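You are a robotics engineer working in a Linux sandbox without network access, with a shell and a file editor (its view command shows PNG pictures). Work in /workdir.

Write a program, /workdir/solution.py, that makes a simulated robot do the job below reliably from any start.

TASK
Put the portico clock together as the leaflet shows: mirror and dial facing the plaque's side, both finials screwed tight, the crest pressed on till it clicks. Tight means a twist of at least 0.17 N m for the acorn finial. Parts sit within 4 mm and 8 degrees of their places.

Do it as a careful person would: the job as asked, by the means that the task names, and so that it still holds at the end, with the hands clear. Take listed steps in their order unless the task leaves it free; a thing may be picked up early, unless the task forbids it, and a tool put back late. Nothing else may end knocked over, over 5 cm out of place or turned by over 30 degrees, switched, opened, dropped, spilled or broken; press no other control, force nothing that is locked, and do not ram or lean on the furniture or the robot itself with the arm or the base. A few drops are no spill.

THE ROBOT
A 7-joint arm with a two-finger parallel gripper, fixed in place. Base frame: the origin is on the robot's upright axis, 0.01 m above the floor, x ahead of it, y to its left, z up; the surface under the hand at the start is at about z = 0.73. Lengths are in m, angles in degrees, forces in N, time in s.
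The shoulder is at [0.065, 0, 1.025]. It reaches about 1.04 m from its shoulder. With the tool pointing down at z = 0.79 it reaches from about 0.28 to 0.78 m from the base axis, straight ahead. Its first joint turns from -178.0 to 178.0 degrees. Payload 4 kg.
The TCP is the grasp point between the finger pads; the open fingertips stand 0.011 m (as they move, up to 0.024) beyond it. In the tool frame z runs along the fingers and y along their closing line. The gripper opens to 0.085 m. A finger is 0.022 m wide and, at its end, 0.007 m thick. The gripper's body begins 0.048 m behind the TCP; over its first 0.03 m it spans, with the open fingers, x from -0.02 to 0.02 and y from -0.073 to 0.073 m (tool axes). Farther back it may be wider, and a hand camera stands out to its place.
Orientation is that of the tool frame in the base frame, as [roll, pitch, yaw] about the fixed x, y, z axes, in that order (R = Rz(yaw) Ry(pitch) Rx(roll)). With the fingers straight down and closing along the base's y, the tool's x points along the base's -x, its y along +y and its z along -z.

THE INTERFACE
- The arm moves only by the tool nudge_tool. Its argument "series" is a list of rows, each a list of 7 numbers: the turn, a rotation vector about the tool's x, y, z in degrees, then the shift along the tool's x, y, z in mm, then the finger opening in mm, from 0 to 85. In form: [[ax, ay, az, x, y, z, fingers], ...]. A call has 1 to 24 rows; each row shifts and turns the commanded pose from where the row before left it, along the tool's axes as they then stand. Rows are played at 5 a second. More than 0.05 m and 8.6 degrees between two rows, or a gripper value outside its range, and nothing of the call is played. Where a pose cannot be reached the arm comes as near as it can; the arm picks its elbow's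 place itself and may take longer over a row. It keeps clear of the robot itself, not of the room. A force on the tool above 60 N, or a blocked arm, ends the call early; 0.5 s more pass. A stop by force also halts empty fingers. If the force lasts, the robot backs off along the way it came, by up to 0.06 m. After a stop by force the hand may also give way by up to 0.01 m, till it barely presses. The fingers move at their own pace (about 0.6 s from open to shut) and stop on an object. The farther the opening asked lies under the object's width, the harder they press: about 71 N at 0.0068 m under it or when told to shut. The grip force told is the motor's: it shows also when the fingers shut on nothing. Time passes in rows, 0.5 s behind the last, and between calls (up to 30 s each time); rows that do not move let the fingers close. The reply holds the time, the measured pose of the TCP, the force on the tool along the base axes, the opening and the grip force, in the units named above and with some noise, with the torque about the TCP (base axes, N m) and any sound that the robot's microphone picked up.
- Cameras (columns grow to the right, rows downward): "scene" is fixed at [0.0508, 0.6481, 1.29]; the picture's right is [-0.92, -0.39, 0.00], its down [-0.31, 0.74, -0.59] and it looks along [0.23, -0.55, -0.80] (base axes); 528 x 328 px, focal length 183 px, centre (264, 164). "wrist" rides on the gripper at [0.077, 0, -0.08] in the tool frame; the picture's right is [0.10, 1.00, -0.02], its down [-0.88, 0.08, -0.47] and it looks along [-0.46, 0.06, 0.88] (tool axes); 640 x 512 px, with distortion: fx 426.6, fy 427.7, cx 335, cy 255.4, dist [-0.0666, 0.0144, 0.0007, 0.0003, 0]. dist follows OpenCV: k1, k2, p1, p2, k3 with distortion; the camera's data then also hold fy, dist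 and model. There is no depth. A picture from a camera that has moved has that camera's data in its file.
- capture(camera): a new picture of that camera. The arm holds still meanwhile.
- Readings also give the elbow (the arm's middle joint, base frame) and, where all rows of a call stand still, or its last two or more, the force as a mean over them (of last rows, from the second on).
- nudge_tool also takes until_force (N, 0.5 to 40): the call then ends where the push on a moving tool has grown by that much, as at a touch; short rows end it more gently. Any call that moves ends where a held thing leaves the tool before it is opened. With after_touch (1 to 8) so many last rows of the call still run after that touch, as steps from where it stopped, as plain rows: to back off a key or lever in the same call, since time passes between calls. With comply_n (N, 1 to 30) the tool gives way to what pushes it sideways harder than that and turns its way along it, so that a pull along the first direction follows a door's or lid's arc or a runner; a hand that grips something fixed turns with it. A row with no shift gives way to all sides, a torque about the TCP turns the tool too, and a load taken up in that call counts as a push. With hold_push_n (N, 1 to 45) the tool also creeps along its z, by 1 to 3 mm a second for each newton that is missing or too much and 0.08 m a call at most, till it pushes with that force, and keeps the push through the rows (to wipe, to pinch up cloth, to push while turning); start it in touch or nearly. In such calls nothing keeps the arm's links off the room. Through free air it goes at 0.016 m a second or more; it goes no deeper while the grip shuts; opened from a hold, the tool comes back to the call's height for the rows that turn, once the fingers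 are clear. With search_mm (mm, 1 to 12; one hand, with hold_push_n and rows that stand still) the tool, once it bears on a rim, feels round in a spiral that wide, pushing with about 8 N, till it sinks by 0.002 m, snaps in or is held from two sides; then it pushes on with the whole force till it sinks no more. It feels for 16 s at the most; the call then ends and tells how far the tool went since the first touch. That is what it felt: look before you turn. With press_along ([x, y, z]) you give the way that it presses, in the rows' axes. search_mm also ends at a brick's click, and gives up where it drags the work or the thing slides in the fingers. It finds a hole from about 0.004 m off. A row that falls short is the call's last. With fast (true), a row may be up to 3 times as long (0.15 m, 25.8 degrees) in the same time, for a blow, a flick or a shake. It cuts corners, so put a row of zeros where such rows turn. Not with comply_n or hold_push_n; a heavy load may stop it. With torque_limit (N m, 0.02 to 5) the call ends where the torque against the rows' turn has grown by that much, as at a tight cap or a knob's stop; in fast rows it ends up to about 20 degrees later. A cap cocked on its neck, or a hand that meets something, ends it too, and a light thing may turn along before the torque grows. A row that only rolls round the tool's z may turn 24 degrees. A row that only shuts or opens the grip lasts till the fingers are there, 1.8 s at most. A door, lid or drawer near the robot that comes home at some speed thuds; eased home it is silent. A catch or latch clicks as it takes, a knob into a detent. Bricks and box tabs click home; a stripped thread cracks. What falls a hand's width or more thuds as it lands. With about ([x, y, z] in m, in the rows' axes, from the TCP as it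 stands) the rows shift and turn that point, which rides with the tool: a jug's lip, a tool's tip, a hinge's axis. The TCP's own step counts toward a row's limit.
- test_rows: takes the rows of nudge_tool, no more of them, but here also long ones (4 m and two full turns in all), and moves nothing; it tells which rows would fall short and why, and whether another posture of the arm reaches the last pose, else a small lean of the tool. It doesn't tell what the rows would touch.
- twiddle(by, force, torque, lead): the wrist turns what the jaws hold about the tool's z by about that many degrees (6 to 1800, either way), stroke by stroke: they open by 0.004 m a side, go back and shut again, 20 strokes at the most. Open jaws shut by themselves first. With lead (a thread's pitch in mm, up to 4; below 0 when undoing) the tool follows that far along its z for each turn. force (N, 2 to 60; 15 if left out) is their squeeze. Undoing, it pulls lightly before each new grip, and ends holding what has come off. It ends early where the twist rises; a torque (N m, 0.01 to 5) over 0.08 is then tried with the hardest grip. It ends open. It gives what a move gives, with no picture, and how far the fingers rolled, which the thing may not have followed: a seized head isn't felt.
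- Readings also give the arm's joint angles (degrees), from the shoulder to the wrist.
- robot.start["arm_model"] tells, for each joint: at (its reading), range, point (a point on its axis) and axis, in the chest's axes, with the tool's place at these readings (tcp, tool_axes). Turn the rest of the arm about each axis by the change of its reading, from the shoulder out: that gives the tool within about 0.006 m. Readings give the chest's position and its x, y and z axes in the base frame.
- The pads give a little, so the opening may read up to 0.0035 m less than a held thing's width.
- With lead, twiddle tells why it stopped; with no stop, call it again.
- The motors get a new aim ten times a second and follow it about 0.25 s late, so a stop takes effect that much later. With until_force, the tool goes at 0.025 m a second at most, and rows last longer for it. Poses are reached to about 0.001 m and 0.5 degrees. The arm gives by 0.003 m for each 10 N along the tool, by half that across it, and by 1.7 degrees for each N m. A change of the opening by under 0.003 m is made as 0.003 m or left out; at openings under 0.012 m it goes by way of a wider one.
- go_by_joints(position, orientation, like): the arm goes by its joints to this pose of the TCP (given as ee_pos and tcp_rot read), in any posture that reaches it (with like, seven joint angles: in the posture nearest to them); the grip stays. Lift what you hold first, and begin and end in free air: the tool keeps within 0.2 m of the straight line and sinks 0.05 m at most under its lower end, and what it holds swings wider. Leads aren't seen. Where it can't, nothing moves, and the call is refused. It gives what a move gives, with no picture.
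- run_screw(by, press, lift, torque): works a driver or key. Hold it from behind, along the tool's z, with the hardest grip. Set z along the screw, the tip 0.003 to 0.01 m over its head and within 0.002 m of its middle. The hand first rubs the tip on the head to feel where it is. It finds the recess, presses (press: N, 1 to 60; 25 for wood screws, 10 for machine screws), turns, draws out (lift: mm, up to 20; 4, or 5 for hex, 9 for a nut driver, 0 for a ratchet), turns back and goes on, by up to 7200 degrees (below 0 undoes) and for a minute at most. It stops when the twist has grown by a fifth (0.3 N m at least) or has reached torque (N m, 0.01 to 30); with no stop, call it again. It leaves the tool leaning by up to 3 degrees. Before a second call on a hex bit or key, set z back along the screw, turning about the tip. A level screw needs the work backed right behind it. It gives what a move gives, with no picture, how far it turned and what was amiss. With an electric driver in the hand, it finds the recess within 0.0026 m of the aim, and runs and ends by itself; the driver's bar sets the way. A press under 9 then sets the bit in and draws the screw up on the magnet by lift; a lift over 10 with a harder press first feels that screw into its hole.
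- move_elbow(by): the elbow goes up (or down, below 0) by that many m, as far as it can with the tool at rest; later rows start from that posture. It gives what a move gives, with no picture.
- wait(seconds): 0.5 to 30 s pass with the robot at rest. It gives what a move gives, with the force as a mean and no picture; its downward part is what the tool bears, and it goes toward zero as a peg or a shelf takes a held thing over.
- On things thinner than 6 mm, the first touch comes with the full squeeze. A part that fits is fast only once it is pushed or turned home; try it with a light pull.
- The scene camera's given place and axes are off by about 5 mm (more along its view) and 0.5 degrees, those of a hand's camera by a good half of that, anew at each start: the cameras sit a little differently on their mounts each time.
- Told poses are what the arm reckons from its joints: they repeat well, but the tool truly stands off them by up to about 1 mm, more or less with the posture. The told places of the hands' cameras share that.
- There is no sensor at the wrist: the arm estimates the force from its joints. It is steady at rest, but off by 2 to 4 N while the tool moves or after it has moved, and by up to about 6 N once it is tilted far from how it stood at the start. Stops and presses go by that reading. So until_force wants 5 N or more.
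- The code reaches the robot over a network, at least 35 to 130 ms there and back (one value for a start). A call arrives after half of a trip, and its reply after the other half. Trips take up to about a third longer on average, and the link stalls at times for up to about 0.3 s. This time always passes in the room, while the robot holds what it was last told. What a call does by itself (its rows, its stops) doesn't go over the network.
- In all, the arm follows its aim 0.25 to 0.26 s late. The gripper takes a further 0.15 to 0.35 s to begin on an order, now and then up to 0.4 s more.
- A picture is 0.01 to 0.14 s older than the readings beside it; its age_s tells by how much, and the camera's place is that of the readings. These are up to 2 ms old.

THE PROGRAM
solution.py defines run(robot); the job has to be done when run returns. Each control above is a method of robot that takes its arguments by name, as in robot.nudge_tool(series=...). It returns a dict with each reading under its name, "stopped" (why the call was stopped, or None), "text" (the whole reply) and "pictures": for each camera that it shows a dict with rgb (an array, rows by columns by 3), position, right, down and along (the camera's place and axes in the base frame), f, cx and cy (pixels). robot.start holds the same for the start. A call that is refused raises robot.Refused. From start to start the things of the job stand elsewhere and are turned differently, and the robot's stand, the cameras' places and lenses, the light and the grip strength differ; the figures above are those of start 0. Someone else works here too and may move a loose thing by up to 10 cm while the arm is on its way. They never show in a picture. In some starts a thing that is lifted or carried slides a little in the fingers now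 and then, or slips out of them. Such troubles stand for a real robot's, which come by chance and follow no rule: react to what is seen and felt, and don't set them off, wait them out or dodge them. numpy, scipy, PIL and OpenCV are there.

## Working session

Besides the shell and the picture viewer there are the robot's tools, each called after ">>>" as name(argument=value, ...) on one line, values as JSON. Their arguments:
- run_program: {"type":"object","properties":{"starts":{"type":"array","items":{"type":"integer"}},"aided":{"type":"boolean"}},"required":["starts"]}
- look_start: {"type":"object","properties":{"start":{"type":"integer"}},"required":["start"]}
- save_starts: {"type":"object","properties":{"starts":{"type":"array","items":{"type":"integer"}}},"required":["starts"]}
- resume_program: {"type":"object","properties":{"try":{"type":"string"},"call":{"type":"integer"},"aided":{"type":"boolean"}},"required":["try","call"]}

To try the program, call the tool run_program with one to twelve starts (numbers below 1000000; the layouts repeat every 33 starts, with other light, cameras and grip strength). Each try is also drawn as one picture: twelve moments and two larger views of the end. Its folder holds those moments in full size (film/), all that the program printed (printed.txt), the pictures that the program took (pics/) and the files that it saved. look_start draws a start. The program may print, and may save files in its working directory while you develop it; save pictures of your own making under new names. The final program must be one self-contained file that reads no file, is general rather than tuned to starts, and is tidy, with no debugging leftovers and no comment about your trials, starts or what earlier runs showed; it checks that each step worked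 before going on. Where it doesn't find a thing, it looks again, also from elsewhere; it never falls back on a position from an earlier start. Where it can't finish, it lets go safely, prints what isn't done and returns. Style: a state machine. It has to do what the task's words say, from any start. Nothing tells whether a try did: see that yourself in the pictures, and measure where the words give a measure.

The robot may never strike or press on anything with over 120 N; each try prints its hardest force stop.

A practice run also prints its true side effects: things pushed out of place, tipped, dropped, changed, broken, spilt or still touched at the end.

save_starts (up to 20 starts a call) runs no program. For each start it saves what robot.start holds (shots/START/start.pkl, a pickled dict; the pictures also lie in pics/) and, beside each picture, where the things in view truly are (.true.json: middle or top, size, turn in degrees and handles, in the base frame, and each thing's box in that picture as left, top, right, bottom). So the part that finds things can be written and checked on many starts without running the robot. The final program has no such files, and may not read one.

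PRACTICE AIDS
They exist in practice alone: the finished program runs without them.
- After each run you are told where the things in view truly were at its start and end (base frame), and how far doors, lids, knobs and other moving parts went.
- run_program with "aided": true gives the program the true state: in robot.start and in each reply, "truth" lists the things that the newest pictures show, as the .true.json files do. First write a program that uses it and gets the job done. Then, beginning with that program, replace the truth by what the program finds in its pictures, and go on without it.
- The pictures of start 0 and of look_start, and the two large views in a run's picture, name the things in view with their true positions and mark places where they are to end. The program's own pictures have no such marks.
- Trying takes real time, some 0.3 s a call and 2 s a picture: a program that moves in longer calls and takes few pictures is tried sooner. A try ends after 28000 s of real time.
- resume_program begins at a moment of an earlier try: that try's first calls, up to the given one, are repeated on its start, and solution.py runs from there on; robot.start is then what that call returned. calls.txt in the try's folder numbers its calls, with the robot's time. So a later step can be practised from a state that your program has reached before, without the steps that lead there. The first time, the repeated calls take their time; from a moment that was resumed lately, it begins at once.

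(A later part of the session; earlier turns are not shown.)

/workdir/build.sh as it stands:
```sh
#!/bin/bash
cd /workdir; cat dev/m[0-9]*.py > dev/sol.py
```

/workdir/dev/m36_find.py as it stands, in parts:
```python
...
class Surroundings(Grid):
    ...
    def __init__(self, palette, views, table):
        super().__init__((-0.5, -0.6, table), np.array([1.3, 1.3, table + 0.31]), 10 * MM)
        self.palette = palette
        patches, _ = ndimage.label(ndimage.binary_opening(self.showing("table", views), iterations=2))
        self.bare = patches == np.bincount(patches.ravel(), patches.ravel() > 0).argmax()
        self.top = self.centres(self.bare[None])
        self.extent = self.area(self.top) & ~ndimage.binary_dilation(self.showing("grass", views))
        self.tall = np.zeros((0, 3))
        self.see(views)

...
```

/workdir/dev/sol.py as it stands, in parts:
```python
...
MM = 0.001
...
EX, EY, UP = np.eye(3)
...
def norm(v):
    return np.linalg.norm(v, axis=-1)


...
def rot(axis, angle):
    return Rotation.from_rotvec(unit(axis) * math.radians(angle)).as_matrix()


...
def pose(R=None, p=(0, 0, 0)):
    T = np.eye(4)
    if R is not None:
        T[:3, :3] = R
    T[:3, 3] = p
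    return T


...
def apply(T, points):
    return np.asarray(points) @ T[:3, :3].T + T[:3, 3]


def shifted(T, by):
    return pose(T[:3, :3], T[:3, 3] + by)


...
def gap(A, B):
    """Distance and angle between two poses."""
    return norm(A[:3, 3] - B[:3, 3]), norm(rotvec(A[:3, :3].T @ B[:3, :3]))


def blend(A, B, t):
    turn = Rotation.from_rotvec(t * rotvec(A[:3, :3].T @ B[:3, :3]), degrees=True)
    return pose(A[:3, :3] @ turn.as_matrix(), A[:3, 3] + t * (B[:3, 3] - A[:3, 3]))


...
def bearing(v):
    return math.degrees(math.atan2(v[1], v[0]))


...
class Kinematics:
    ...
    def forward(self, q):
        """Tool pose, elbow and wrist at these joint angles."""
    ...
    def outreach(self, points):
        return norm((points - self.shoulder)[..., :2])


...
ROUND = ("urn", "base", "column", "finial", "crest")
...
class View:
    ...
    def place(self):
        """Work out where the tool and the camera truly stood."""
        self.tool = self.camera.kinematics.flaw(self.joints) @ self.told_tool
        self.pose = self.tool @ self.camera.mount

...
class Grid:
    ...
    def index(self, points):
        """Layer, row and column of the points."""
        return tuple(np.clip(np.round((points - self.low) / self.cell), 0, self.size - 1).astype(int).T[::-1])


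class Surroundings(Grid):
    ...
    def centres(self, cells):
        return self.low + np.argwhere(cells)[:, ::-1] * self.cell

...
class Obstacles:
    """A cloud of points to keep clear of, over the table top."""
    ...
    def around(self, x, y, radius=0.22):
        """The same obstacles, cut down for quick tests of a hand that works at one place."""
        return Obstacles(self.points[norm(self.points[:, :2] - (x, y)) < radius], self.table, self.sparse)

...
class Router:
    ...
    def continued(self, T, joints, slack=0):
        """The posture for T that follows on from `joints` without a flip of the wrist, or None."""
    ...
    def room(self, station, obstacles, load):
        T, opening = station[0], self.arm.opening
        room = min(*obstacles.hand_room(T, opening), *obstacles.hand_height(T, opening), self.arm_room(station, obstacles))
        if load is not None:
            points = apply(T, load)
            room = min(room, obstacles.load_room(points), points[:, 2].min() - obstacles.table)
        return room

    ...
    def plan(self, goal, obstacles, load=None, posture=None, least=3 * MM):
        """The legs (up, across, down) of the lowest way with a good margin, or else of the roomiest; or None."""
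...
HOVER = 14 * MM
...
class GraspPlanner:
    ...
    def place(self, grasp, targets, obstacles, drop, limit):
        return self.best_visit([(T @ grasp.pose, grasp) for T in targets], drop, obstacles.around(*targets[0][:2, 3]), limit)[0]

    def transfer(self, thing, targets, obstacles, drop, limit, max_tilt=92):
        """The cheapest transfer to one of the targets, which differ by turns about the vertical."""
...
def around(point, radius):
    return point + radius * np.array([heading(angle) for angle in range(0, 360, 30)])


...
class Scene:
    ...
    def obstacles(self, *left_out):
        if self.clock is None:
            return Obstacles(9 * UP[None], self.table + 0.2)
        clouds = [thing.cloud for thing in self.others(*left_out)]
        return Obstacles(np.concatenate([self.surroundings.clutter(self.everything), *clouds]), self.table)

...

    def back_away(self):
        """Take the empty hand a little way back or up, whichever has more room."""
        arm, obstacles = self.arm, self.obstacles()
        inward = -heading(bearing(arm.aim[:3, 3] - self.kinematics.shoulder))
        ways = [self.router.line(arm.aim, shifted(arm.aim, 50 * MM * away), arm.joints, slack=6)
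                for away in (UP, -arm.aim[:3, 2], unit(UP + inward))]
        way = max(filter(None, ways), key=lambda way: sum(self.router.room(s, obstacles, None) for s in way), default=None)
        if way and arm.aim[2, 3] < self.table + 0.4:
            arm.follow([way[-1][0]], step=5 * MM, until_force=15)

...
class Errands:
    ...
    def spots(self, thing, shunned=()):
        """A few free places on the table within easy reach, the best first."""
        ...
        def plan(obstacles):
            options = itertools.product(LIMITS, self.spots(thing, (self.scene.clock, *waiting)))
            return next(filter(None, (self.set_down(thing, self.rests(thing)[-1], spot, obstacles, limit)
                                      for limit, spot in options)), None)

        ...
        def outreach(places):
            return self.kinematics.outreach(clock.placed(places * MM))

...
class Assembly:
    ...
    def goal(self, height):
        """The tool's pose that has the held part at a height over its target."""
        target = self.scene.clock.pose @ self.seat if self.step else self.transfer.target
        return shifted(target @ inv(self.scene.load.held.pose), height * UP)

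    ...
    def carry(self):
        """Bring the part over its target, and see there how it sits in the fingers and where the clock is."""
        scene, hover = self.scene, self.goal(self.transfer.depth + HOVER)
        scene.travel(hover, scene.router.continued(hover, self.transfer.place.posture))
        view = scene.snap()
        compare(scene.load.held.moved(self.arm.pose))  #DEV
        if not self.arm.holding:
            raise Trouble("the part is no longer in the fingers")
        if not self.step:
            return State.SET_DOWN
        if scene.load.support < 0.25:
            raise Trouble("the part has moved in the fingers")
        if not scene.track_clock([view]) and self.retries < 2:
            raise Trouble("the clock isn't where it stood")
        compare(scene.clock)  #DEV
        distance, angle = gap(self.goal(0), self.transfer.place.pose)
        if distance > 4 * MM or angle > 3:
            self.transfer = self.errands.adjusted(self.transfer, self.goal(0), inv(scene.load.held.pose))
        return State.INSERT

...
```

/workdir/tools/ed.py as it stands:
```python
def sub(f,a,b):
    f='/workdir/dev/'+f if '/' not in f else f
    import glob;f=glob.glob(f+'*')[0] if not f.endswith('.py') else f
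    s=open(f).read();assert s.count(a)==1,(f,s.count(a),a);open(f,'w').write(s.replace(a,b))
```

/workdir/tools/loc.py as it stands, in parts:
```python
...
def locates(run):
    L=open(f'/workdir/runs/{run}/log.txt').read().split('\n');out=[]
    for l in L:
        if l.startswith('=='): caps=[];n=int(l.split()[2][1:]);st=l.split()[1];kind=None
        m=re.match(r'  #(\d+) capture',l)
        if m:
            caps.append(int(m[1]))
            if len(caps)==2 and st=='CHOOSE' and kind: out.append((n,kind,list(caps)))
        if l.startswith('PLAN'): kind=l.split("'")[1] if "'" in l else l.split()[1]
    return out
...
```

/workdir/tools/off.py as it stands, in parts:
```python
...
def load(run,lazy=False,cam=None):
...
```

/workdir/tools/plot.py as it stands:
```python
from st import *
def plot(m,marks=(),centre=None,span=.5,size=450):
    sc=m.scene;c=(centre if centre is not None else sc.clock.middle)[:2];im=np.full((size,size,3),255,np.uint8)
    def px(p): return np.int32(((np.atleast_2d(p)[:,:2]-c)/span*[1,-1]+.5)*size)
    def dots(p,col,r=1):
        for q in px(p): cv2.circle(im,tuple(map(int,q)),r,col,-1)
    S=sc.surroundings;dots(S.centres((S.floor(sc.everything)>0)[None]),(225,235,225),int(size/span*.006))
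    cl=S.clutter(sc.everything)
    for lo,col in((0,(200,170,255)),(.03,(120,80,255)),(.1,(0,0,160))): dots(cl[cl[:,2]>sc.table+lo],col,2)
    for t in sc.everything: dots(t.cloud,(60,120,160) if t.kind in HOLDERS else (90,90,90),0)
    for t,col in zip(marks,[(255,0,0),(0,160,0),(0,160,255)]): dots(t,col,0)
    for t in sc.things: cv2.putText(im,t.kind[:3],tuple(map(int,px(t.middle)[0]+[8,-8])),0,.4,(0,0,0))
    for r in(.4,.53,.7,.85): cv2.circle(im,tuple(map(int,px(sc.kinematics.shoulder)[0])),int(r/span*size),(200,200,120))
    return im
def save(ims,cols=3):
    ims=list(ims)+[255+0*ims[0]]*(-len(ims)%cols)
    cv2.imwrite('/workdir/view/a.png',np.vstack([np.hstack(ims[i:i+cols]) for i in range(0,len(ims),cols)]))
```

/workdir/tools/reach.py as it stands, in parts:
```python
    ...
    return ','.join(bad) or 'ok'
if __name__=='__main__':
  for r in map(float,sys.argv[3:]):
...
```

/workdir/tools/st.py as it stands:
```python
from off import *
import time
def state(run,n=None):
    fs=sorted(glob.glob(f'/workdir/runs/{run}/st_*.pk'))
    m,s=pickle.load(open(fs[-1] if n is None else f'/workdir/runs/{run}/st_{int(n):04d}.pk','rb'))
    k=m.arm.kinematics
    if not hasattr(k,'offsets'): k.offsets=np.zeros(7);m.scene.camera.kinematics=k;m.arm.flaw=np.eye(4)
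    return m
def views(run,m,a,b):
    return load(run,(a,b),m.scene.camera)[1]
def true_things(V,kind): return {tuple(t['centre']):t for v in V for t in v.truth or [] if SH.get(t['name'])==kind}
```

```bash
cd /workdir; cat dev/m50_route.py
```

```text
# ------------------------------------------------------------------------------------------------
# Free space and routes
# ------------------------------------------------------------------------------------------------
GOOD_MARGIN = 25 * MM


def thinned_cloud(points, cell):
    return points[np.unique(np.round(points / cell) @ [1, 1e3, 1e6], return_index=True)[1]]


class Obstacles:
    """A cloud of points to keep clear of, over the table top."""

    FAR = 30 * MM

    def __init__(self, points, table, sparse=None):
        self.points, self.table = points, table
        self.sparse = thinned_cloud(points, 15 * MM) if sparse is None else sparse

    def tree(self):
        return cKDTree(self.points)

    @functools.lru_cache(32)
    def around(self, x, y, radius=0.22):
        """The same obstacles, cut down for quick tests of a hand that works at one place."""
        return Obstacles(self.points[norm(self.points[:, :2] - (x, y)) < radius], self.table, self.sparse)

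    def plus(self, points):
        return Obstacles(np.r_[self.points, points], self.table)

    def hand_room(self, T, opening):
        """The distances from the fingertips and from the rest of the hand to the nearest point."""
        points = apply(inv(T), self.points)
        points = points[(abs(points - [0.023, 0, -0.074]) < np.array([0.084, 0.075, 0.099]) + self.FAR).all(1)]
        rooms = [block.distance(points).min(initial=self.FAR) for block in hand_shape(opening).solids]
        return min(rooms[:4]), min(rooms[4:])

    def hand_height(self, T, opening):
        """The heights of the fingertips and of the rest of the hand over the table."""
        up = T[2, :3]
        lows = [np.minimum(s.low * up, s.high * up).sum() + T[2, 3] - self.table for s in hand_shape(opening).solids]
        return min(lows[:4]), min(lows[4:])

    def load_room(self, points):
        nearest = self.tree.query(points, distance_upper_bound=self.FAR)[0].min()
        return min(self.FAR, nearest)

    def arm_room(self, T, elbow, wrist):
        room = self.FAR
        for a, b in ((apply(T, [0, 0, -0.17]), wrist), (wrist, elbow)):
            t = np.clip((self.sparse - a) @ (b - a) / norm(b - a) ** 2, 0, 1)
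            nearest = norm(self.sparse - a - np.outer(t, b - a)).min()
            room = min(room, min(nearest, a[2] - self.table, b[2] - self.table) - 50 * MM)
        return room


class Router:
    """Plans and drives collision-free moves: up, across by the joints, and down."""

    def __init__(self, arm):
        self.arm, self.kinematics = arm, arm.kinematics

    def continued(self, T, joints, slack=0):
        """The posture for T that follows on from `joints` without a flip of the wrist, or None."""
        for q in sorted(self.kinematics.postures(T, slack), key=lambda q: abs(q - joints)[4:6].sum()):
            if slack:
                return joints + wrap(q - joints)
            if abs(q[4] + q[6] - joints[4] - joints[6]) < 60 and abs(q[4] - joints[4]) < 80:
                return q
        return None

    def line(self, A, B, joints, slack=0):
        """Poses and postures along the straight line from A to B, or None if out of reach."""
        distance, angle = gap(A, B)
        count, stations = int(max(distance / (15 * MM), angle / 6)) + 1, []
        for i in range(count + 1):
            T = blend(A, B, i / count)
            joints = self.continued(T, joints, slack)
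            if joints is None:
                return None
            stations.append((T, joints))
        return stations

    def arc(self, start, end):
        """Poses and postures along the even turn of all joints between two stations."""
        (A, qa), (B, qb) = start, end
        slips = [inv(self.kinematics.forward(q)[0]) @ T for T, q in (start, end)]
        count = int(max(abs(qb - qa) / [1.2, 1.5, 4, 2.5, 4, 3, 4])) + 1
        return [(self.kinematics.forward(qa + t * (qb - qa))[0] @ blend(*slips, t), qa + t * (qb - qa))
                for t in np.linspace(0, 1, count + 1)]

    def rises(self, T, joints, height, slacks):
        """Ways from T up to a height: straight, drawn in toward the shoulder, or veering aside."""
        lift = height - T[2, 3]
        if lift < MM:
            yield [(T, joints)]
            return
        inward = -unit((T[:3, 3] - self.kinematics.hand * T[:3, 2] - self.kinematics.shoulder) * [1, 1, 0])
        drifts = [share * inward for share in (0, 0.2, 0.4, 0.7, 1.1, -0.3)] + [-T[:3, 2] * [1, 1, 0]]
        drifts += [0.2 * inward + share * np.cross(UP, inward) for share in (-0.4, 0.4)]
        for slack, drift in itertools.product(slacks, drifts):
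            top = shifted(T, lift * (UP + drift))
            stations = self.line(blend(T, top, min(1, 0.02 / lift)), top, joints, slack)
            if stations:
                yield [(T, joints)] + stations

    def arm_room(self, station, obstacles):
        return obstacles.arm_room(station[0], *self.kinematics.forward(station[1])[1:])

    def room(self, station, obstacles, load):
        T, opening = station[0], self.arm.opening
        room = min(*obstacles.hand_room(T, opening), *obstacles.hand_height(T, opening), self.arm_room(station, obstacles))
        if load is not None:
            points = apply(T, load)
            room = min(room, obstacles.load_room(points), points[:, 2].min() - obstacles.table)
        return room

    def margin(self, stations, ends, obstacles, load, least):
        """The room that a way keeps, counted up near the `ends`, where it has to be tight; 0 if under `least`."""
        margin = GOOD_MARGIN
        for station in stations[len(stations) // 2:] + stations[:len(stations) // 2]:
            room = self.room(station, obstacles, load)
            gains = [(room - min(0.7 * tight, tight - MM)) * 0.25 / (gap(T, station[0])[0] + 1e-4) for T, tight in ends]
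            margin = min(margin, max(room, *gains))
            if margin < least:
                return 0
        return margin

    def plan(self, goal, obstacles, load=None, posture=None, least=3 * MM):
        """The legs (up, across, down) of the lowest way with a good margin, or else of the roomiest; or None."""
        here, joints, best = self.arm.aim, self.arm.joints, None
        postures = [posture] if posture is not None else sorted(
            self.kinematics.postures(goal), key=lambda q: abs(q - joints).max() + abs(q[4]))

        def roomiest(ways):
            found = 0, None
            for way in ways:
                margin = self.margin(way, ends, obstacles, load, max(least, found[0] + MM))
                found = (margin, way) if margin else found
                if margin >= GOOD_MARGIN - MM:
                    break
            return found

        for q, extra in itertools.product(postures, (-1, 0, 0.04, 0.08, 0.13, 0.18, 0.24, 0.31, 0.38)):
            ends = [(end[0], self.room(end, obstacles, load)) for end in ((here, joints), (goal, q))]
            height = max(here[2, 3], goal[2, 3]) + extra
            last, down = roomiest(self.rises(goal, q, height, (0,)))
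            first, up = roomiest(self.rises(here, joints, height, (0, 21)) if down else ())
            middle, across = roomiest([self.arc(up[-1], down[-1])] if up else ())
            if across:
                best, least = (up, across, down[::-1]), min(first, middle, last) + 2 * MM
                if least > GOOD_MARGIN:
                    break
        log("route margin", round(least / MM - 2)) if least < GOOD_MARGIN and best else None  #DEV
        return best

    def drive(self, legs, obstacles, load):
        """Go along the legs. Rows leave the posture to the arm, so a swing is planned anew from the one it took."""
        arm, (up, across, down), step = self.arm, legs, (45 if load is None else 28) * MM
        posture, (goal, last_posture) = down[0][1], down[-1]

        def follow(path):
            reached = arm.follow(path, step)
            if arm.stop:
                raise Obstruction(f"the arm stopped: {arm.stop}")
            return gap(arm.aim, path[-1])[0] < (5 if reached else 2) * MM

        flips = min(abs(q[5]) for _, q in across) < 15 and abs(posture - across[0][1])[4] > 30
        arrived = follow([up[-1][0]] + ([] if flips else self.thinned([T for T, _ in across], step)))
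        if flips or not arrived or abs(arm.joints - posture).max() > 35:
            for _ in range(3):
                legs = self.plan(goal, obstacles, load, last_posture)
                if legs is None:
                    raise Obstruction("no clear way leads on")
                up, _, down = legs
                if len(up) == 1:
                    break
                follow([up[-1][0]])
            self.swing(*down[0], step)
        if len(down) > 1:
            arm.move([goal], step=step)

    def swing(self, T, posture, step):
        """Go by the joints, in stages that end with the wrist bent. A stage that is refused is halved."""
        arm = self.arm
        _, *stations, end = self.arc((arm.aim, arm.joints), (T, posture))
        stations = [(station, q) for station, q in stations if abs(q[5]) > 8] + [end]
        count = len(stations)
        while count:
            count = min(count, max(1, sum(abs(q - arm.joints)[:6].max() < 55 for _, q in stations)))
            try:
                arm.swing(*stations[count - 1])
                del stations[:count]
                count = len(stations)
            except Refusal:
                count //= 2
        if stations:
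            arm.move(self.thinned([arm.aim] + [station for station, _ in stations], step), step=step)

    @staticmethod
    def thinned(poses, step):
        """As few of the poses as give rows of at most one step."""
        kept = [poses[0]]
        for T, following in itertools.pairwise(poses[1:]):
            distance, angle = gap(kept[-1], following)
            if distance > step - MM or angle > 8.3:
                kept.append(T)
        return kept[1:] + poses[-1:]
```

```bash
cd /workdir/tools; cat > t1.py <<'E'
from plot import *
m=state('031_start172',430);sc=m.scene;E=m.errands
th=[t for t in sc.parts if t.kind=='finial'][0]
sp=E.spots(th);print(np.round(sp,2), sc.kinematics.outreach(np.array(sp)))
S=sc.surroundings;edge=ndimage.distance_transform_edt(S.extent)*S.cell
print([edge[S.index(np.array(p))[1:]] for p in sp])
save([plot(m,[np.concatenate([around(np.array(p),.01) for p in sp]),S.centres((S.extent&(edge<.015))[None])],np.array([.45,.35,0]),1.3,800)],1)
E
python3 t1.py
```

```text
[[0.22 0.47 0.73]
 [0.14 0.48 0.73]
 [0.04 0.57 0.73]
 [0.61 0.13 0.73]] [0.5  0.49 0.57 0.57]
[np.float64(0.11661903789690602), np.float64(0.07615773105863909), np.float64(0.0848528137423857), np.float64(0.09433981132056603)]
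```

View /workdir/view/a.png

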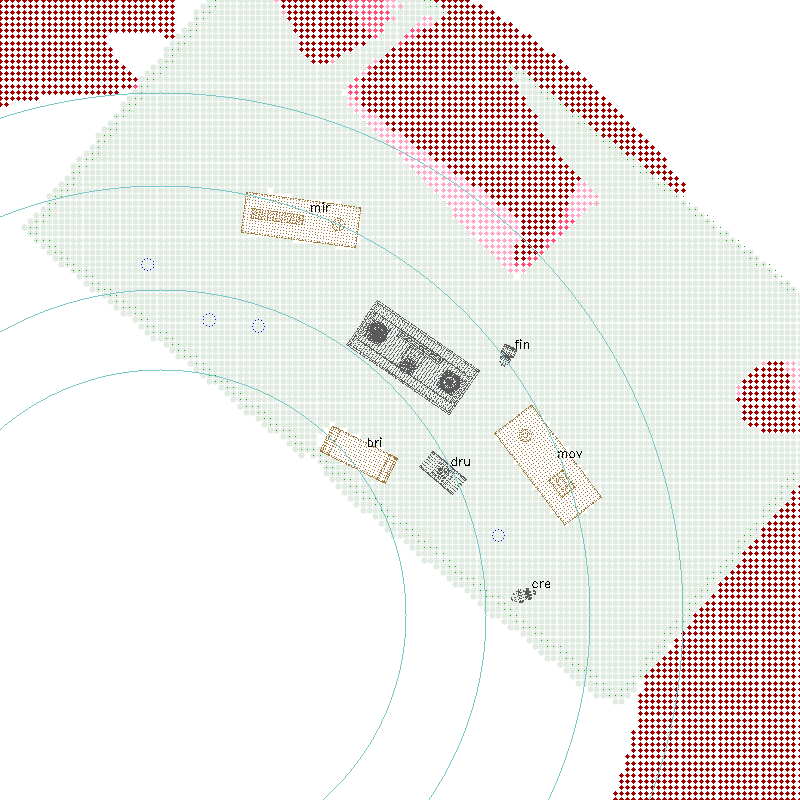

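```bash
cd /workdir; grep -E "^  #(46[0-8]) " runs/031_start172/log.txt | cut -c1-210; cat tools/slips.py; cat dev/m12_arm.py
```

```text
  #460 nudge7 {'until_force': 20} t1234.5/1986 p[0.0416,0.5606,0.7868] F[-0.4,2.4,-2.5] M-0.57 w22.4/89 q[92,47,-2,128,-6,-42,2] 
  #461 nudge5  t1236.4/1988 p[0.0416,0.5598,0.9168] F[1.3,1.4,-0.5] M-0.23 w22.4/90 q[94,26,0,125,-10,-18,6] 
  #462 go_by  t1240.0/1992 p[-0.0293,0.5599,0.836] F[-0.1,0.6,-0.3] M-0.11 w22.4/90 q[103,40,-1,94,17,35,31] 
  #463 go_by  t1242.0/1994 p[-0.0037,0.5632,0.8521] F[-2.4,0.4,0.4] M-0.33 w22.4/89 q[108,46,-2,80,28,58,43] 
  #464 go_by  t1243.4/1996 p[0.0113,0.5675,0.8751] F[0.8,0.8,-0.3] M-0.31 w22.4/90 q[110,49,0,73,33,70,50] 
  #465 go_by  t1244.5/1997 p[0.014,0.5679,0.883] F[1.0,0.6,0.0] M-0.3 w22.4/90 q[111,49,0,71,34,72,51] 
  #466 nudge2  t1246.3/1999 p[0.0238,0.5692,0.917] F[-1.4,0.7,1.2] M-0.18 w22.4/90 q[110,53,-8,64,45,87,54] 
  #467 nudge6  t1247.6/2000 p[0.0243,0.5689,0.8132] F[0.0,2.8,1.6] M-0.39 w10.1/0 q[109,61,-9,67,48,80,46] heard: thud | stopped in row 5: the held thing left the tool; the commanded pose is now the measured on
  #468 nudge2  t1248.6/2001 p[0.0244,0.5684,0.8133] F[0.31,0.51,2.31] M-0.19 w10.1/0 q[109,61,-9,67,48,79,45] heard: thud
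import re,glob,sys,numpy as np
tot=0;n=0
for f in sorted(glob.glob('/workdir/runs/0*/log.txt')):
    if int(f.split('/')[-2][:3])<15: continue
    L=open(f).read().split('\n');kind=None
    for i,l in enumerate(L):
        if l.startswith('PLAN') and '(' in l: kind=l.split("('")[1].split("'")[0]
        if l.startswith('== CARRY'): tot+=1
        if 'slipped out' in l and not any('DROPPED' in x for x in L[max(0,i-5):i]):
            m=re.search(r'#(\d+) (\S+).* p\[([^]]*)\]',L[i-1]);n+=1
            after=[x for x in L[i:i+120] if x.startswith(('PLAN','missing'))][:1]
            print(f.split('/')[-2],kind,l.split()[1],m.group(1),m.group(2),m.group(3),'thud' in L[i-1],after and after[0][:40])
print(tot,n)
class Trouble(Exception):
    """A step went otherwise than planned."""


class Refusal(Trouble):
    """The robot didn't take an order, and nothing moved."""


class Obstruction(Trouble):
    """Something is in the hand's way."""


class Arm:
    """Moves in base coordinates, and the latest readings."""

    def __init__(self, robot):
        self.robot = robot
        self.kinematics = Kinematics(robot.start)
        self.opening = WIDE
        self.clicked = False  # whether a click was heard since the fingers were last set
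        self.note(robot.start)
        self.aim = self.pose

    def note(self, reply):
        self.reply = reply
        self.joints = np.array(reply["joint angles"])
        self.flaw = self.kinematics.flaw(self.joints)
        self.pose = self.flaw @ pose(Rotation.from_euler("xyz", reply["tcp_rot"], degrees=True).as_matrix(),
                                     reply["ee_pos"])
        self.width, self.grip_force = reply["grip_width"], reply["grasp_force"]
        self.stop = reply.get("stopped") or ""
        self.moment = reply["moment"][2]
        self.clicked |= "click" in reply["text"] or "snap" in reply["text"]

    @property
    def holding(self):
        return self.width > self.opening + 2.5 * MM

    def call(self, control, aim=None, **arguments):
        """Use a control that leaves the arm aiming at `aim`, or else at where it stands; tell whether it ran through."""
        told_aim = None if aim is None else inv(self.flaw) @ aim
        try:
            self.note(getattr(self.robot, control)(**arguments))
        except self.robot.Refused as refusal:
            raise Refusal(f"{control} was refused: {refusal}") from refusal
        cut_short = self.stop or "out of reach" in self.reply["text"]
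        aim = self.pose if aim is None or cut_short else self.flaw @ told_aim
        self.aim = self.pose if gap(aim, self.pose)[0] > 3 * MM else aim
        if "left the tool" in self.stop:
            raise Trouble("the part slipped out of the fingers")
        return not cut_short

    def follow(self, path, step=45 * MM, rest=0, **options):
        """Move through the poses in straight lines; tell whether nothing stopped the arm."""
        poses = [self.aim]
        for goal in path:
            origin = poses[-1]
            distance, angle = gap(origin, goal)
            count = int(max(distance / step, angle / 8.4)) + 1
            poses += [blend(origin, goal, (i + 1) / count) for i in range(count)]
        poses += poses[-1:] * rest
        while len(poses) > 1:
            steps = [inv(A) @ B for A, B in itertools.pairwise(poses[:25])]
            rows = [np.r_[rotvec(D[:3, :3]), D[:3, 3] / MM, self.opening / MM].round(4).tolist()
                    for D in steps]
            poses = poses[len(rows):]
            if not self.call("nudge_tool", poses[0], series=rows, **options):
                return False
        return True

    def move(self, path, **options):
        if not self.follow(path, **options):
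            raise Obstruction(f"the arm stopped: {self.stop or 'out of reach'}")

    def push_down(self, force, rows=2, **options):
        """Creep downward till the tool bears on something with this force."""
        self.call("nudge_tool", series=[[0] * 6 + [self.opening / MM]] * rows, hold_push_n=force,
                  press_along=(-self.pose[2, :3]).tolist(), **options)

    def corrected(self, goal):
        """The aim that brings the measured pose, which lags a little, to the goal."""
        return goal @ inv(self.pose) @ self.aim

    def swing(self, T, joints):
        told = inv(self.flaw) @ T
        angles = Rotation.from_matrix(told[:3, :3]).as_euler("xyz", degrees=True)
        self.call("go_by_joints", T, position=told[:3, 3].tolist(), orientation=angles.tolist(),
                  like=joints.tolist())
        if self.stop:
            raise Obstruction(f"the arm stopped: {self.stop}")

    def set_fingers(self, opening):
        self.opening, self.clicked = float(np.clip(opening, 0, WIDE)), False
        self.follow([], rest=2)

    def run_down(self, angle, torque, lead):
        """Screw on what is between the fingers; tell whether its twist rose to the torque."""
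        self.call("twiddle", by=angle, torque=torque, lead=lead)
        self.opening = self.width
        if self.stop and "twist" not in self.stop:
            raise Trouble(f"the screwing stopped: {self.stop}")
        return bool(self.stop)
```

```bash
cd /workdir/tools; cat > slips2.py <<'E'
from st import *
rows=[]
for f in sorted(glob.glob('/workdir/runs/0*/log.txt')):
    run=f.split('/')[-2]
    if int(run[:3])<21 or run[:3] in('027','028','029','022','023'): continue
    L=open(f).read().split('\n');kind=None
    for i,l in enumerate(L):
        if l.startswith('PLAN') and '(' in l: kind=l.split("('")[1].split("'")[0];step='True' in l
        if l.startswith('== '): at=int(l.split('@')[1].split()[0]);stt=l.split()[1]
        if ('slipped out' in l or 'no longer in' in l) and l.startswith('TROUBLE'):
            dr=any('DROPPED' in x for x in L[max(0,i-6):i])
            mm=next(m for x in L[i-1::-1] if (m:=re.search(r'#(\d+) (\S+).* p\[([^]]*)\]',x)));p=np.array(eval(mm[3]))
            try: m=state(run,at)
            except Exception as e: print(run,'nostate');continue
            S=m.scene.surroundings;e=(ndimage.distance_transform_edt(S.extent)-ndimage.distance_transform_edt(~S.extent))*S.cell
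            end=[x for x in L if x.startswith('END')]
            print(run[:3],run[9:],kind,'step' if step else 'move',stt,'D' if dr else ' ',mm[1],'h',round((p[2]-m.scene.table)*100),'edge',round(e[S.index(p)[1:]]*100),end and end[0][4:11])
E
python3 slips2.py
```

```text
021 132 finial move CARRY   416 h 10 edge 17 0 left;
021 138 capital step CARRY   251 h 19 edge 11 6 left;
021 138 capital move LIFT   342 h 6 edge 17 6 left;
024 145 capital step CARRY D 215 h 16 edge 8 0 left;
024 147 drum step CARRY D 477 h 26 edge 14 0 left;
024 147 crest step CARRY D 548 h 25 edge 16 0 left;
024 148 drum move CARRY D 165 h 29 edge 22 1 left;
024 148 column step CARRY D 211 h 25 edge 15 1 left;
024 148 finial move CARRY   357 h 6 edge 28 1 left;
024 148 finial move CARRY   383 h 10 edge 9 1 left;
024 148 finial move CARRY   404 h 6 edge 11 1 left;
024 148 finial move CARRY   494 h 19 edge 11 1 left;
024 148 finial move CARRY D 520 h 5 edge 19 1 left;
024 148 finial step CARRY   580 h 16 edge 8 1 left;
024 148 crest step CARRY   709 h 30 edge 11 1 left;
024 149 urn step CARRY D 110 h 11 edge 27 0 left;
024 149 column step CARRY D 254 h 26 edge 21 0 left;
024 149 bridge step LIFT   362 h 7 edge 6 0 left;
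024 149 bridge step CARRY D 387 h 26 edge 26 0 left;
024 149 finial move CARRY   503 h 5 edge 7 0 left;
024 149 finial move CARRY   634 h 18 edge 4 0 left;
024 150 base step CARRY D 125 h 19 edge 28 10 left
024 151 urn step CARRY D 84 h 30 edge 19 13 left
024 152 finial step CARRY D 316 h 20 edge 11 0 left;
024 153 urn step CARRY D 85 h 19 edge 17 10 left
024 153 base step CARRY D 177 h 18 edge 1 10 left
024 153 base step CARRY   198 h 16 edge 10 10 left
024 153 base move CARRY   225 h 10 edge 6 10 left
024 154 mirror step CARRY D 112 h 17 edge 24 11 left
025 155 bridge step LIFT   275 h 6 edge 8 0 left;
025 157 drum step CARRY   449 h 35 edge 34 2 left;
025 160 urn step CARRY   64 h 23 edge 6 0 left;
025 160 capital step CARRY   286 h 19 edge 11 0 left;
025 163 capital step CARRY   204 h 20 edge 19 0 left;
025 163 bridge step CARRY   271 h 17 edge 8 0 left;
025 163 finial step LIFT   605 h 6 edge 7 0 left;
025 163 finial step RECOVER   606 h 6 edge 7 0 left;
025 164 base step CARRY   228 h 20 edge 23 2 left;
025 164 base move LIFT   275 h 6 edge 23 2 left;
025 164 finial step LIFT   565 h 6 edge 10 2 left;
026 154 column step CARRY   222 h 19 edge 11 0 left;
026 154 bridge step CARRY   323 h 9 edge 13 0 left;
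026 154 finial step CARRY   392 h 21 edge 24 0 left;
026 154 finial step CARRY   488 h 19 edge 8 0 left;
026 157 finial step CARRY   374 h 20 edge 22 0 left;
026 161 finial move CARRY   371 h 10 edge 13 0 left;
026 163 urn step CARRY   70 h 24 edge 15 13 left
031 168 finial move LIFT   406 h 6 edge 20 0 left;
031 168 finial move SET_DOWN   437 h 4 edge 16 0 left;
031 170 finial move CARRY   425 h 14 edge 20 0 left;
031 172 base move CARRY   144 h 10 edge 9 3 left;
031 172 finial step CARRY   345 h 20 edge 16 3 left;
031 172 finial move CARRY   467 h 8 edge 7 3 left;
031 174 crest step CARRY   476 h 29 edge 9 0 left;
```

```bash
cd /workdir/tools; cat > carry.py <<'E'
from st import *
def carries(run):
    L=open(f'/workdir/runs/{run}/log.txt').read().split('\n');prev=None
    for i,l in enumerate(L):
        if l.startswith('== '):
            if l.startswith('== CARRY'): yield int(l.split('@')[1].split()[0])
def risk(m,stations):
    S=m.scene.surroundings;e=(ndimage.distance_transform_edt(S.extent)-ndimage.distance_transform_edt(~S.extent))*S.cell
    held=m.scene.load.held
    P=np.array([apply(T,held.middle) for T,_ in stations]);h=P[:,2]-m.scene.table-.01;ed=e[S.index(P)[1:]]
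    w=np.array([max(d/.028,a/8.4) for d,a in (gap(a[0],b[0]) for a,b in itertools.pairwise(stations))])
    r=np.exp(-ed.clip(0)/(.03+.4*h))[1:]
    return (r*w).sum(),w.sum(),h.max(),ed.min()
if __name__=='__main__':
  for run in sys.argv[1:]:
    for n in carries(run):
        m=state(run,n);k=m.transfer.thing.kind
        if k not in('urn','finial','crest'): continue
        sc=m.scene;hover=m.goal(m.transfer.depth+HOVER);t=time.time()
        legs=sc.router.plan(hover,sc.obstacles(),sc.burden,sc.router.continued(hover,m.transfer.place.posture))
        r=risk(m,sum(legs,[]));up,ac,down=legs
        flips = min(abs(q[5]) for _, q in ac) < 15 and abs(down[0][1] - ac[0][1])[4] > 30
        print(run[-3:],n,k,'step' if m.step else 'move',[len(l) for l in legs],'flip' if flips else '', 'risk %.1f rows %.0f mean %.2f h %.2f edge %.2f'%(r[0],r[1],r[0]/r[1],*r[2:]),'goal h %.2f'%(apply(hover,sc.load.held.middle)[2]-sc.table-.01))
E
python3 carry.py 031_start16{6,7,8,9} 031_start17{0,1,4}
```

```text
166 66 urn step [8, 40, 6]  risk 1.6 rows 25 mean 0.06 h 0.15 edge 0.18 goal h 0.07
166 286 finial move [4, 36, 5]  risk 4.4 rows 17 mean 0.27 h 0.08 edge 0.04 goal h 0.02
166 305 finial step [10, 26, 1]  risk 3.2 rows 15 mean 0.22 h 0.17 edge 0.11 goal h 0.17
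166 380 finial move [1, 51, 3]  risk 3.0 rows 23 mean 0.13 h 0.04 edge 0.06 goal h 0.02
166 400 finial step [10, 25, 1]  risk 4.5 rows 15 mean 0.29 h 0.17 edge 0.06 goal h 0.17
166 528 crest move [1, 39, 3]  risk 0.2 rows 22 mean 0.01 h 0.03 edge 0.13 goal h 0.01
166 551 crest step [17, 36, 1] flip risk 7.5 rows 27 mean 0.28 h 0.27 edge 0.13 goal h 0.27
167 114 urn step [5, 30, 4]  risk 1.2 rows 14 mean 0.09 h 0.11 edge 0.14 goal h 0.07
167 332 finial move [4, 28, 5]  risk 0.7 rows 15 mean 0.05 h 0.07 edge 0.09 goal h 0.01
167 354 finial move [10, 39, 11] flip risk 5.5 rows 23 mean 0.23 h 0.17 edge 0.09 goal h 0.02
167 375 finial step [10, 27, 1]  risk 5.5 rows 19 mean 0.28 h 0.18 edge 0.09 goal h 0.18
167 444 finial move [13, 42, 14]  risk 6.7 rows 32 mean 0.21 h 0.21 edge 0.09 goal h 0.01
167 467 finial move [10, 39, 11]  risk 5.5 rows 23 mean 0.24 h 0.17 edge 0.09 goal h 0.02
167 485 finial step [10, 27, 1]  risk 3.4 rows 18 mean 0.19 h 0.18 edge 0.09 goal h 0.18
167 573 crest move [1, 32, 1]  risk 1.8 rows 14 mean 0.12 h 0.03 edge 0.06 goal h 0.01
167 593 crest step [17, 35, 1] flip risk 10.4 rows 31 mean 0.34 h 0.27 edge 0.09 goal h 0.27
168 67 urn step [8, 35, 6]  risk 0.9 rows 26 mean 0.03 h 0.15 edge 0.24 goal h 0.07
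168 290 finial move [6, 41, 8]  risk 2.2 rows 21 mean 0.11 h 0.12 edge 0.08 goal h 0.02
168 314 finial step [10, 36, 1]  risk 3.8 rows 22 mean 0.17 h 0.17 edge 0.11 goal h 0.17
168 432 finial move [1, 44, 1]  risk 0.3 rows 19 mean 0.02 h 0.03 edge 0.14 goal h 0.02
168 466 finial step [10, 23, 1]  risk 1.4 rows 15 mean 0.09 h 0.18 edge 0.16 goal h 0.17
168 558 crest step [19, 33, 4]  risk 3.4 rows 26 mean 0.13 h 0.31 edge 0.24 goal h 0.27
169 65 urn step [7, 45, 4]  risk 1.5 rows 26 mean 0.06 h 0.12 edge 0.14 goal h 0.08
169 289 finial move [4, 42, 5]  risk 1.4 rows 25 mean 0.05 h 0.08 edge 0.09 goal h 0.02
169 308 finial step [12, 38, 1]  risk 4.4 rows 22 mean 0.20 h 0.20 edge 0.09 goal h 0.19
169 358 finial move [1, 39, 3]  risk 2.4 rows 18 mean 0.13 h 0.04 edge 0.05 goal h 0.02
169 376 finial step [14, 27, 4]  risk 4.1 rows 21 mean 0.20 h 0.24 edge 0.12 goal h 0.19
169 385 finial step [1, 2, 1]  risk 0.0 rows 1 mean 0.07 h 0.19 edge 0.29 goal h 0.19
169 456 crest step [22, 21, 4]  risk 8.8 rows 26 mean 0.34 h 0.34 edge 0.07 goal h 0.30
170 83 urn step [6, 25, 4]  risk 2.8 rows 15 mean 0.19 h 0.11 edge 0.07 goal h 0.07
170 307 finial move [1, 64, 3]  risk 1.2 rows 37 mean 0.03 h 0.03 edge 0.06 goal h 0.01
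170 329 finial move [6, 36, 8]  risk 12.1 rows 23 mean 0.52 h 0.12 edge -0.01 goal h 0.02
170 349 finial step [11, 31, 1]  risk 6.8 rows 16 mean 0.42 h 0.18 edge 0.06 goal h 0.18
170 402 finial move [4, 37, 5]  risk 0.3 rows 21 mean 0.01 h 0.07 edge 0.21 goal h 0.01
170 424 finial move [6, 36, 8] flip risk 0.6 rows 21 mean 0.03 h 0.12 edge 0.19 goal h 0.02
170 448 finial step [11, 15, 1]  risk 1.2 rows 12 mean 0.10 h 0.19 edge 0.20 goal h 0.18
170 522 crest step [18, 52, 1]  risk 5.7 rows 26 mean 0.21 h 0.29 edge 0.16 goal h 0.28
171 83 urn step [8, 31, 6]  risk 3.1 rows 21 mean 0.15 h 0.16 edge 0.09 goal h 0.08
171 313 finial move [10, 70, 11]  risk 7.3 rows 36 mean 0.20 h 0.17 edge 0.08 goal h 0.02
171 333 finial step [11, 33, 1]  risk 4.6 rows 20 mean 0.23 h 0.19 edge 0.08 goal h 0.19
171 371 finial move [6, 39, 8]  risk 8.5 rows 19 mean 0.45 h 0.12 edge 0.01 goal h 0.02
171 390 finial step [11, 27, 1]  risk 6.1 rows 20 mean 0.30 h 0.19 edge 0.07 goal h 0.19
171 402 finial step [1, 2, 1]  risk 0.0 rows 0 mean 0.15 h 0.19 edge 0.20 goal h 0.19
171 417 finial step [1, 31, 1]  risk 3.8 rows 15 mean 0.26 h 0.27 edge 0.14 goal h 0.19
171 508 crest move [1, 44, 1]  risk 0.5 rows 19 mean 0.02 h 0.03 edge 0.12 goal h 0.01
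171 534 crest step [21, 43, 4]  risk 10.2 rows 32 mean 0.32 h 0.33 edge 0.12 goal h 0.29
174 67 urn step [12, 18, 10]  risk 7.4 rows 19 mean 0.39 h 0.21 edge 0.03 goal h 0.08
174 283 finial move [10, 36, 11] flip risk 4.9 rows 29 mean 0.17 h 0.17 edge 0.09 goal h 0.02
174 304 finial step [11, 28, 1]  risk 4.0 rows 18 mean 0.22 h 0.19 edge 0.09 goal h 0.19
174 352 finial move [4, 54, 5]  risk 4.8 rows 29 mean 0.17 h 0.08 edge 0.08 goal h 0.02
174 376 finial step [11, 23, 1]  risk 5.4 rows 18 mean 0.30 h 0.19 edge 0.08 goal h 0.19
174 456 crest move [7, 44, 8]  risk 2.2 rows 30 mean 0.07 h 0.11 edge 0.09 goal h 0.01
174 475 crest step [22, 21, 4]  risk 9.7 rows 27 mean 0.36 h 0.34 edge 0.09 goal h 0.30
174 500 crest move [1, 23, 1]  risk 0.6 rows 10 mean 0.07 h 0.03 edge 0.09 goal h 0.01
174 522 crest step [22, 50, 4]  risk 12.1 rows 34 mean 0.36 h 0.34 edge 0.09 goal h 0.30
```

```bash
cd /workdir; cat dev/m10_kin.py | sed -n 4,80p; grep -n "^ROUND\|^HOLDERS\|^DECKS\|^BOARD\|^LEVELS" dev/m*.py; grep -n "^def " dev/m00_head.py
```

```text
class Kinematics:
    """The arm as shoulder, elbow and wrist: close enough to choose postures and foresee paths."""

    AXES = ((2, 1), (1, 1), (2, -1), (1, 1), (2, -1), (1, 1), (2, -1))
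    MIN_BEND = 20

    def __init__(self, start):
        model = start["arm_model"]
        points = np.array(model["point"]) + start["chest position"]
        self.shoulder = np.array([points[0, 0], points[0, 1], points[1, 2]])
        self.upper = norm(points[3] - points[1])
        self.fore = norm(points[5] - points[3])
        self.hand = norm(np.add(model["tcp"], start["chest position"]) - points[5])
        self.low, self.high = np.array(model["range"]).T + [[6], [-6]]
        self.low[3] = self.MIN_BEND
        self.flange = np.eye(3)
        self.offsets = np.zeros(7)  # how far the joints truly stand from their readings
        twist = self.forward(model["at"])[0][:3, :3].T @ np.array(model["tool_axes"]).T
        self.flange = rot(UP, 90 * round(bearing(twist[:, 0]) / 90))

    @classmethod
    def joint(cls, index, angle):
        axis, sign = cls.AXES[index]
        c, s = math.cos(math.radians(angle)), math.sin(math.radians(sign * angle))
        return np.array([[c, -s, 0], [s, c, 0], [0, 0, 1]] if axis == 2 else
                        [[c, 0, s], [0, 1, 0], [-s, 0, c]])

    def forward(self, q):
        """Tool pose, elbow and wrist at these joint angles."""
        R = self.joint(0, q[0]) @ self.joint(1, q[1])
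        elbow = self.shoulder + self.upper * R[:, 2]
        R = R @ self.joint(2, q[2]) @ self.joint(3, q[3])
        wrist = elbow + self.fore * R[:, 2]
        R = R @ self.joint(4, q[4]) @ self.joint(5, q[5]) @ self.joint(6, q[6])
        return pose(R @ self.flange, wrist + self.hand * R[:, 2]), elbow, wrist

    def flaw(self, q):
        """The small motion from the tool's told pose to its true one."""
        return self.forward(q + self.offsets)[0] @ inv(self.forward(q)[0])

    def postures(self, T, slack=0):
        """The joint angles, elbow up, that put the tool at T; `slack` widens the joints' ranges."""
        w = T[:3, 3] - self.hand * T[:3, 2] - self.shoulder
        out, reach = math.hypot(w[0], w[1]), math.hypot(*w)
        cosine = (reach ** 2 - self.upper ** 2 - self.fore ** 2) / (2 * self.upper * self.fore)
        if abs(cosine) > 1 + slack / 200 or out < 0.2 - slack / 200:
            return []
        bend = math.acos(np.clip(cosine, -1, 1))
        lean = math.atan2(out, w[2]) - math.asin(self.fore * math.sin(bend) / reach)
        R = (self.joint(0, bearing(w)) @ self.joint(1, math.degrees(lean + bend))).T
        R = R @ T[:3, :3] @ self.flange.T
        found = []
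        for side in (1, -1):
            q5, q6 = -bearing(side * R[:, 2]), side * math.degrees(math.acos(min(R[2, 2], 1)))
            q7 = -bearing((self.joint(4, q5) @ self.joint(5, q6)).T @ R[:, 0])
            q = np.array([bearing(w), math.degrees(lean), 0, math.degrees(bend), q5, q6, q7])
            if (q > self.low - slack).all() and (q < self.high + slack).all():
                found.append(q)
        return sorted(found, key=lambda q: abs(q[4]))

    def strain(self, q):
        """A cost for postures near the joints' ends, with a wrung wrist or a low elbow."""
        spare = np.minimum(q - self.low, self.high - q)
        wrung = abs(q[4]) / 120 + 0.6 * (q[5] < 0)
        return np.maximum(1 - spare / 20, 0).sum() + wrung + max(q[1] - 70, 0) / 20

    def outreach(self, points):
        return norm((points - self.shoulder)[..., :2])


dev/m22_parts.py:50:HOLDERS = ("mirror holder", "movement holder", "bridge rest")
dev/m22_parts.py:51:ROUND = ("urn", "base", "column", "finial", "crest")
dev/m36_find.py:7:BOARD = 15 * MM
dev/m36_find.py:8:LEVELS = {"plinth": (-10 * MM, 0, 10 * MM), **dict.fromkeys(RESTS, (0, BOARD)), **dict.fromkeys(HOLDERS, (0,))}
dev/m36_find.py:9:DECKS = {"plinth": 31 * MM, "bridge": 13 * MM, "mirror holder": BOARD, "movement holder": BOARD, "bridge rest": 4.4 * MM}
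25:def norm(v):
29:def unit(v):
34:def rot(axis, angle):
38:def turning(a, b):
43:def rotvec(R):
47:def pose(R=None, p=(0, 0, 0)):
55:def inv(T):
59:def apply(T, points):
63:def shifted(T, by):
67:def small_motion(x):
72:def gap(A, B):
77:def blend(A, B, t):
82:def heading(angle):
86:def bearing(v):
90:def angle_between(a, b):
94:def wrap(angle):
```

```bash
cd /workdir/tools; grep -c "least_merit" ../dev/m36_find.py; cat > e1.py <<'E'
from ed import sub
sub('m50','''    def plan(self, goal, obstacles, load=None, posture=None, least=3 * MM):
        """The legs (up, across, down) of the lowest way with a good margin, or else of the roomiest; or None."""
        here, joints, best = self.arm.aim, self.arm.joints, None
''','''    def plan(self, goal, obstacles, load=None, posture=None, start=None):
        """The legs (up, across, down) of the lowest way with a good margin, or else of the roomiest; or None."""
        here, joints = start or (self.arm.aim, self.arm.joints)
        best, least = None, 3 * MM
''')
sub('m36','''        self.tall = np.zeros((0, 3))
''','''        self.inland = ndimage.distance_transform_edt(ndimage.binary_fill_holes(self.extent)) * self.cell
        self.tall = np.zeros((0, 3))
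''')
sub('m60','''    def back_away(self):
''','''    def hazard(self, poses):
        """How readily the load would roll off the table if it fell somewhere along these tool poses."""
        places = np.array(poses)[:, :3] @ np.r_[self.load.held.middle, 1]
        inland = self.surroundings.inland[self.surroundings.index(places)[1:]]
        lengths = [max(gap(A, B) * np.array([1, 3 * MM])) for A, B in itertools.pairwise(poses)]
        return lengths @ np.exp(-inland / (0.03 + 0.4 * (places[:, 2] - self.table)))[1:]

    def stopovers(self, goal, posture):
        """Stations over the table, low and roughly on the way to the goal, with the hand half or fully turned."""
        arm, kinematics = self.arm, self.kinematics
        ends = np.array([arm.aim[:2, 3], goal[:2, 3]])
        inland = np.zeros_like(self.surroundings.bare)
        inland[::3, ::3] = self.surroundings.inland[::3, ::3] > 0.09
        for cell in self.surroundings.centres(inland[None]):
            near = norm(ends - cell[:2]).sum() < norm(ends[1] - ends[0]) + 0.16
            for share, height in itertools.product((0.5, 1), (0.04, 0.08)) if near else ():
                joints = arm.joints + share * (posture - arm.joints)
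                T = kinematics.forward(joints)[0]
                R = rot(UP, bearing(cell - kinematics.shoulder) - bearing(T[:3, 3] - kinematics.shoulder)) @ T[:3, :3]
                T = pose(R, cell + (height - min(*self.burden @ R[2], -20 * MM)) * UP)
                joints = self.router.continued(T, joints)
                if joints is not None:
                    yield T, joints

    def bring(self, goal, posture):
        """Take the load to the goal, by a stopover if that keeps it lower or farther from the table's edge."""
        obstacles, here = self.obstacles(), (self.arm.aim, self.arm.joints)

        def hazard_of(*stations):
            routes = [self.router.plan(T, obstacles, self.burden, q, start) for start, (T, q) in itertools.pairwise(stations)]
            return self.hazard([T for legs in routes for leg in legs for T, _ in leg]) if all(routes) else math.inf

        def estimate(station):
            T = station[0]
            corners = here[0], T, shifted(T, max(0, goal[2, 3] - T[2, 3]) * UP), goal
            return self.hazard([blend(A, B, t) for A, B in itertools.pairwise(corners) for t in (0, 0.33, 0.67)] + [goal])

        options = sorted(self.stopovers(goal, posture), key=estimate)
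        roomy = (option for option in options if self.router.room(option, obstacles, self.burden) >= Obstacles.FAR - MM)
        ways = [(0.8 * hazard_of(here, (goal, posture)) - 0.01, [])]
        ways += [(hazard_of(here, option, (goal, posture)), [option]) for option in itertools.islice(roomy, 0, 12, 2)]
        return ways

    def back_away(self):
''')
E
python3 e1.py; cd ..; ./build.sh; cd tools; cat > carry2.py <<'E'
from carry import *
tot=np.zeros(2)
for run in sys.argv[1:]:
    for n in carries(run):
        m=state(run,n);k=m.transfer.thing.kind
        if k not in ROUND: continue
        sc=m.scene;hover=m.goal(m.transfer.depth+HOVER);t=time.time();S=sc.surroundings
        S.inland=ndimage.distance_transform_edt(ndimage.binary_fill_holes(S.extent)) * S.cell
        w=sc.bring(hover,sc.router.continued(hover,m.transfer.place.posture));d=(w[0][0]+.01)/.8
        b=min(w,key=lambda x:x[0]);tot+=d,b[0] if b[1] else d
        print(run[-3:],n,k,'step' if m.step else 'move',round(d*1000),[round(min(x[0],9)*1000) for x in w[1:]],'%.1fs'%(time.time()-t))
print(tot)
E
python3 carry2.py 031_start167 031_start17{0,4}
```

```text
2
167 114 urn step 38 [26, 20, 7, 29, 16, 10] 2.8s
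167 163 base step 21 [16, 30, 29, 24, 23, 20] 3.1s
167 185 base step 92 [37, 54, 37, 35, 36, 38] 3.3s
167 219 column step 120 [59, 48, 63, 48, 52, 51] 2.3s
167 242 column step 95 [163, 20, 25, 24, 26, 27] 2.1s
167 332 finial move 24 [9, 9, 11, 11, 10, 13] 2.2s
167 354 finial move 156 [51, 57, 57, 43, 64, 64] 1.8s
167 375 finial step 150 [66, 68, 69, 48, 48, 53] 2.1s
167 444 finial move 199 [113, 92, 109, 94, 87, 93] 4.7s
167 467 finial move 158 [51, 55, 57, 61, 43, 64] 1.8s
167 485 finial step 98 [41, 25, 21, 44, 22, 22] 2.1s
167 573 crest move 54 [22, 27, 33, 31, 35, 33] 1.0s
167 593 crest step 280 [285, 153, 215, 183, 158, 205] 3.8s
170 83 urn step 85 [106, 63, 65, 111, 68, 66] 3.2s
170 136 base step 52 [106, 35, 54, 51, 36, 50] 3.6s
170 164 base step 712 [641, 555, 713, 290, 314, 382] 5.1s
170 191 column step 155 [63, 62, 66, 71, 65, 65] 1.9s
170 216 column step 97 [156, 31, 58, 35, 157, 35] 2.1s
170 307 finial move 39 [33, 19, 18, 22, 17, 15] 3.0s
170 329 finial move 329 [175, 172, 221, 201, 174, 255] 1.8s
170 349 finial step 196 [70, 68, 74, 71, 74, 73] 2.2s
170 402 finial move 10 [1, 3, 1, 1, 4, 7] 2.3s
170 424 finial move 20 [9, 11, 16, 12, 12, 20] 2.4s
170 448 finial step 36 [16, 17, 19, 19, 18, 22] 1.9s
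170 522 crest step 159 [71, 75, 68, 71, 69, 81] 4.1s
174 67 urn step 214 [190, 173, 171, 231, 128, 229] 2.9s
174 122 base step 236 [244, 251, 55, 56, 59, 62] 2.3s
174 145 base step 97 [138, 42, 34, 38, 40, 45] 3.9s
174 167 column step 82 [61, 64, 62, 69, 64, 67] 3.2s
174 189 column step 69 [109, 102, 100, 109, 97, 101] 4.1s
174 283 finial move 148 [76, 61, 85, 66, 73, 73] 2.7s
174 304 finial step 117 [49, 55, 26, 30, 31, 33] 3.4s
174 352 finial move 138 [30, 35, 38, 41, 42, 33] 2.7s
174 376 finial step 148 [35, 38, 42, 43, 47, 49] 2.0s
174 456 crest move 64 [30, 29, 61, 95, 35, 26] 4.3s
174 475 crest step 276 [113, 113, 89, 67, 76, 75] 3.8s
174 500 crest move 21 [9, 11, 13, 13, 14, 14] 0.8s
174 522 crest step 329 [80, 82, 85, 62, 102, 101] 4.3s
[5.31 2.14]
```

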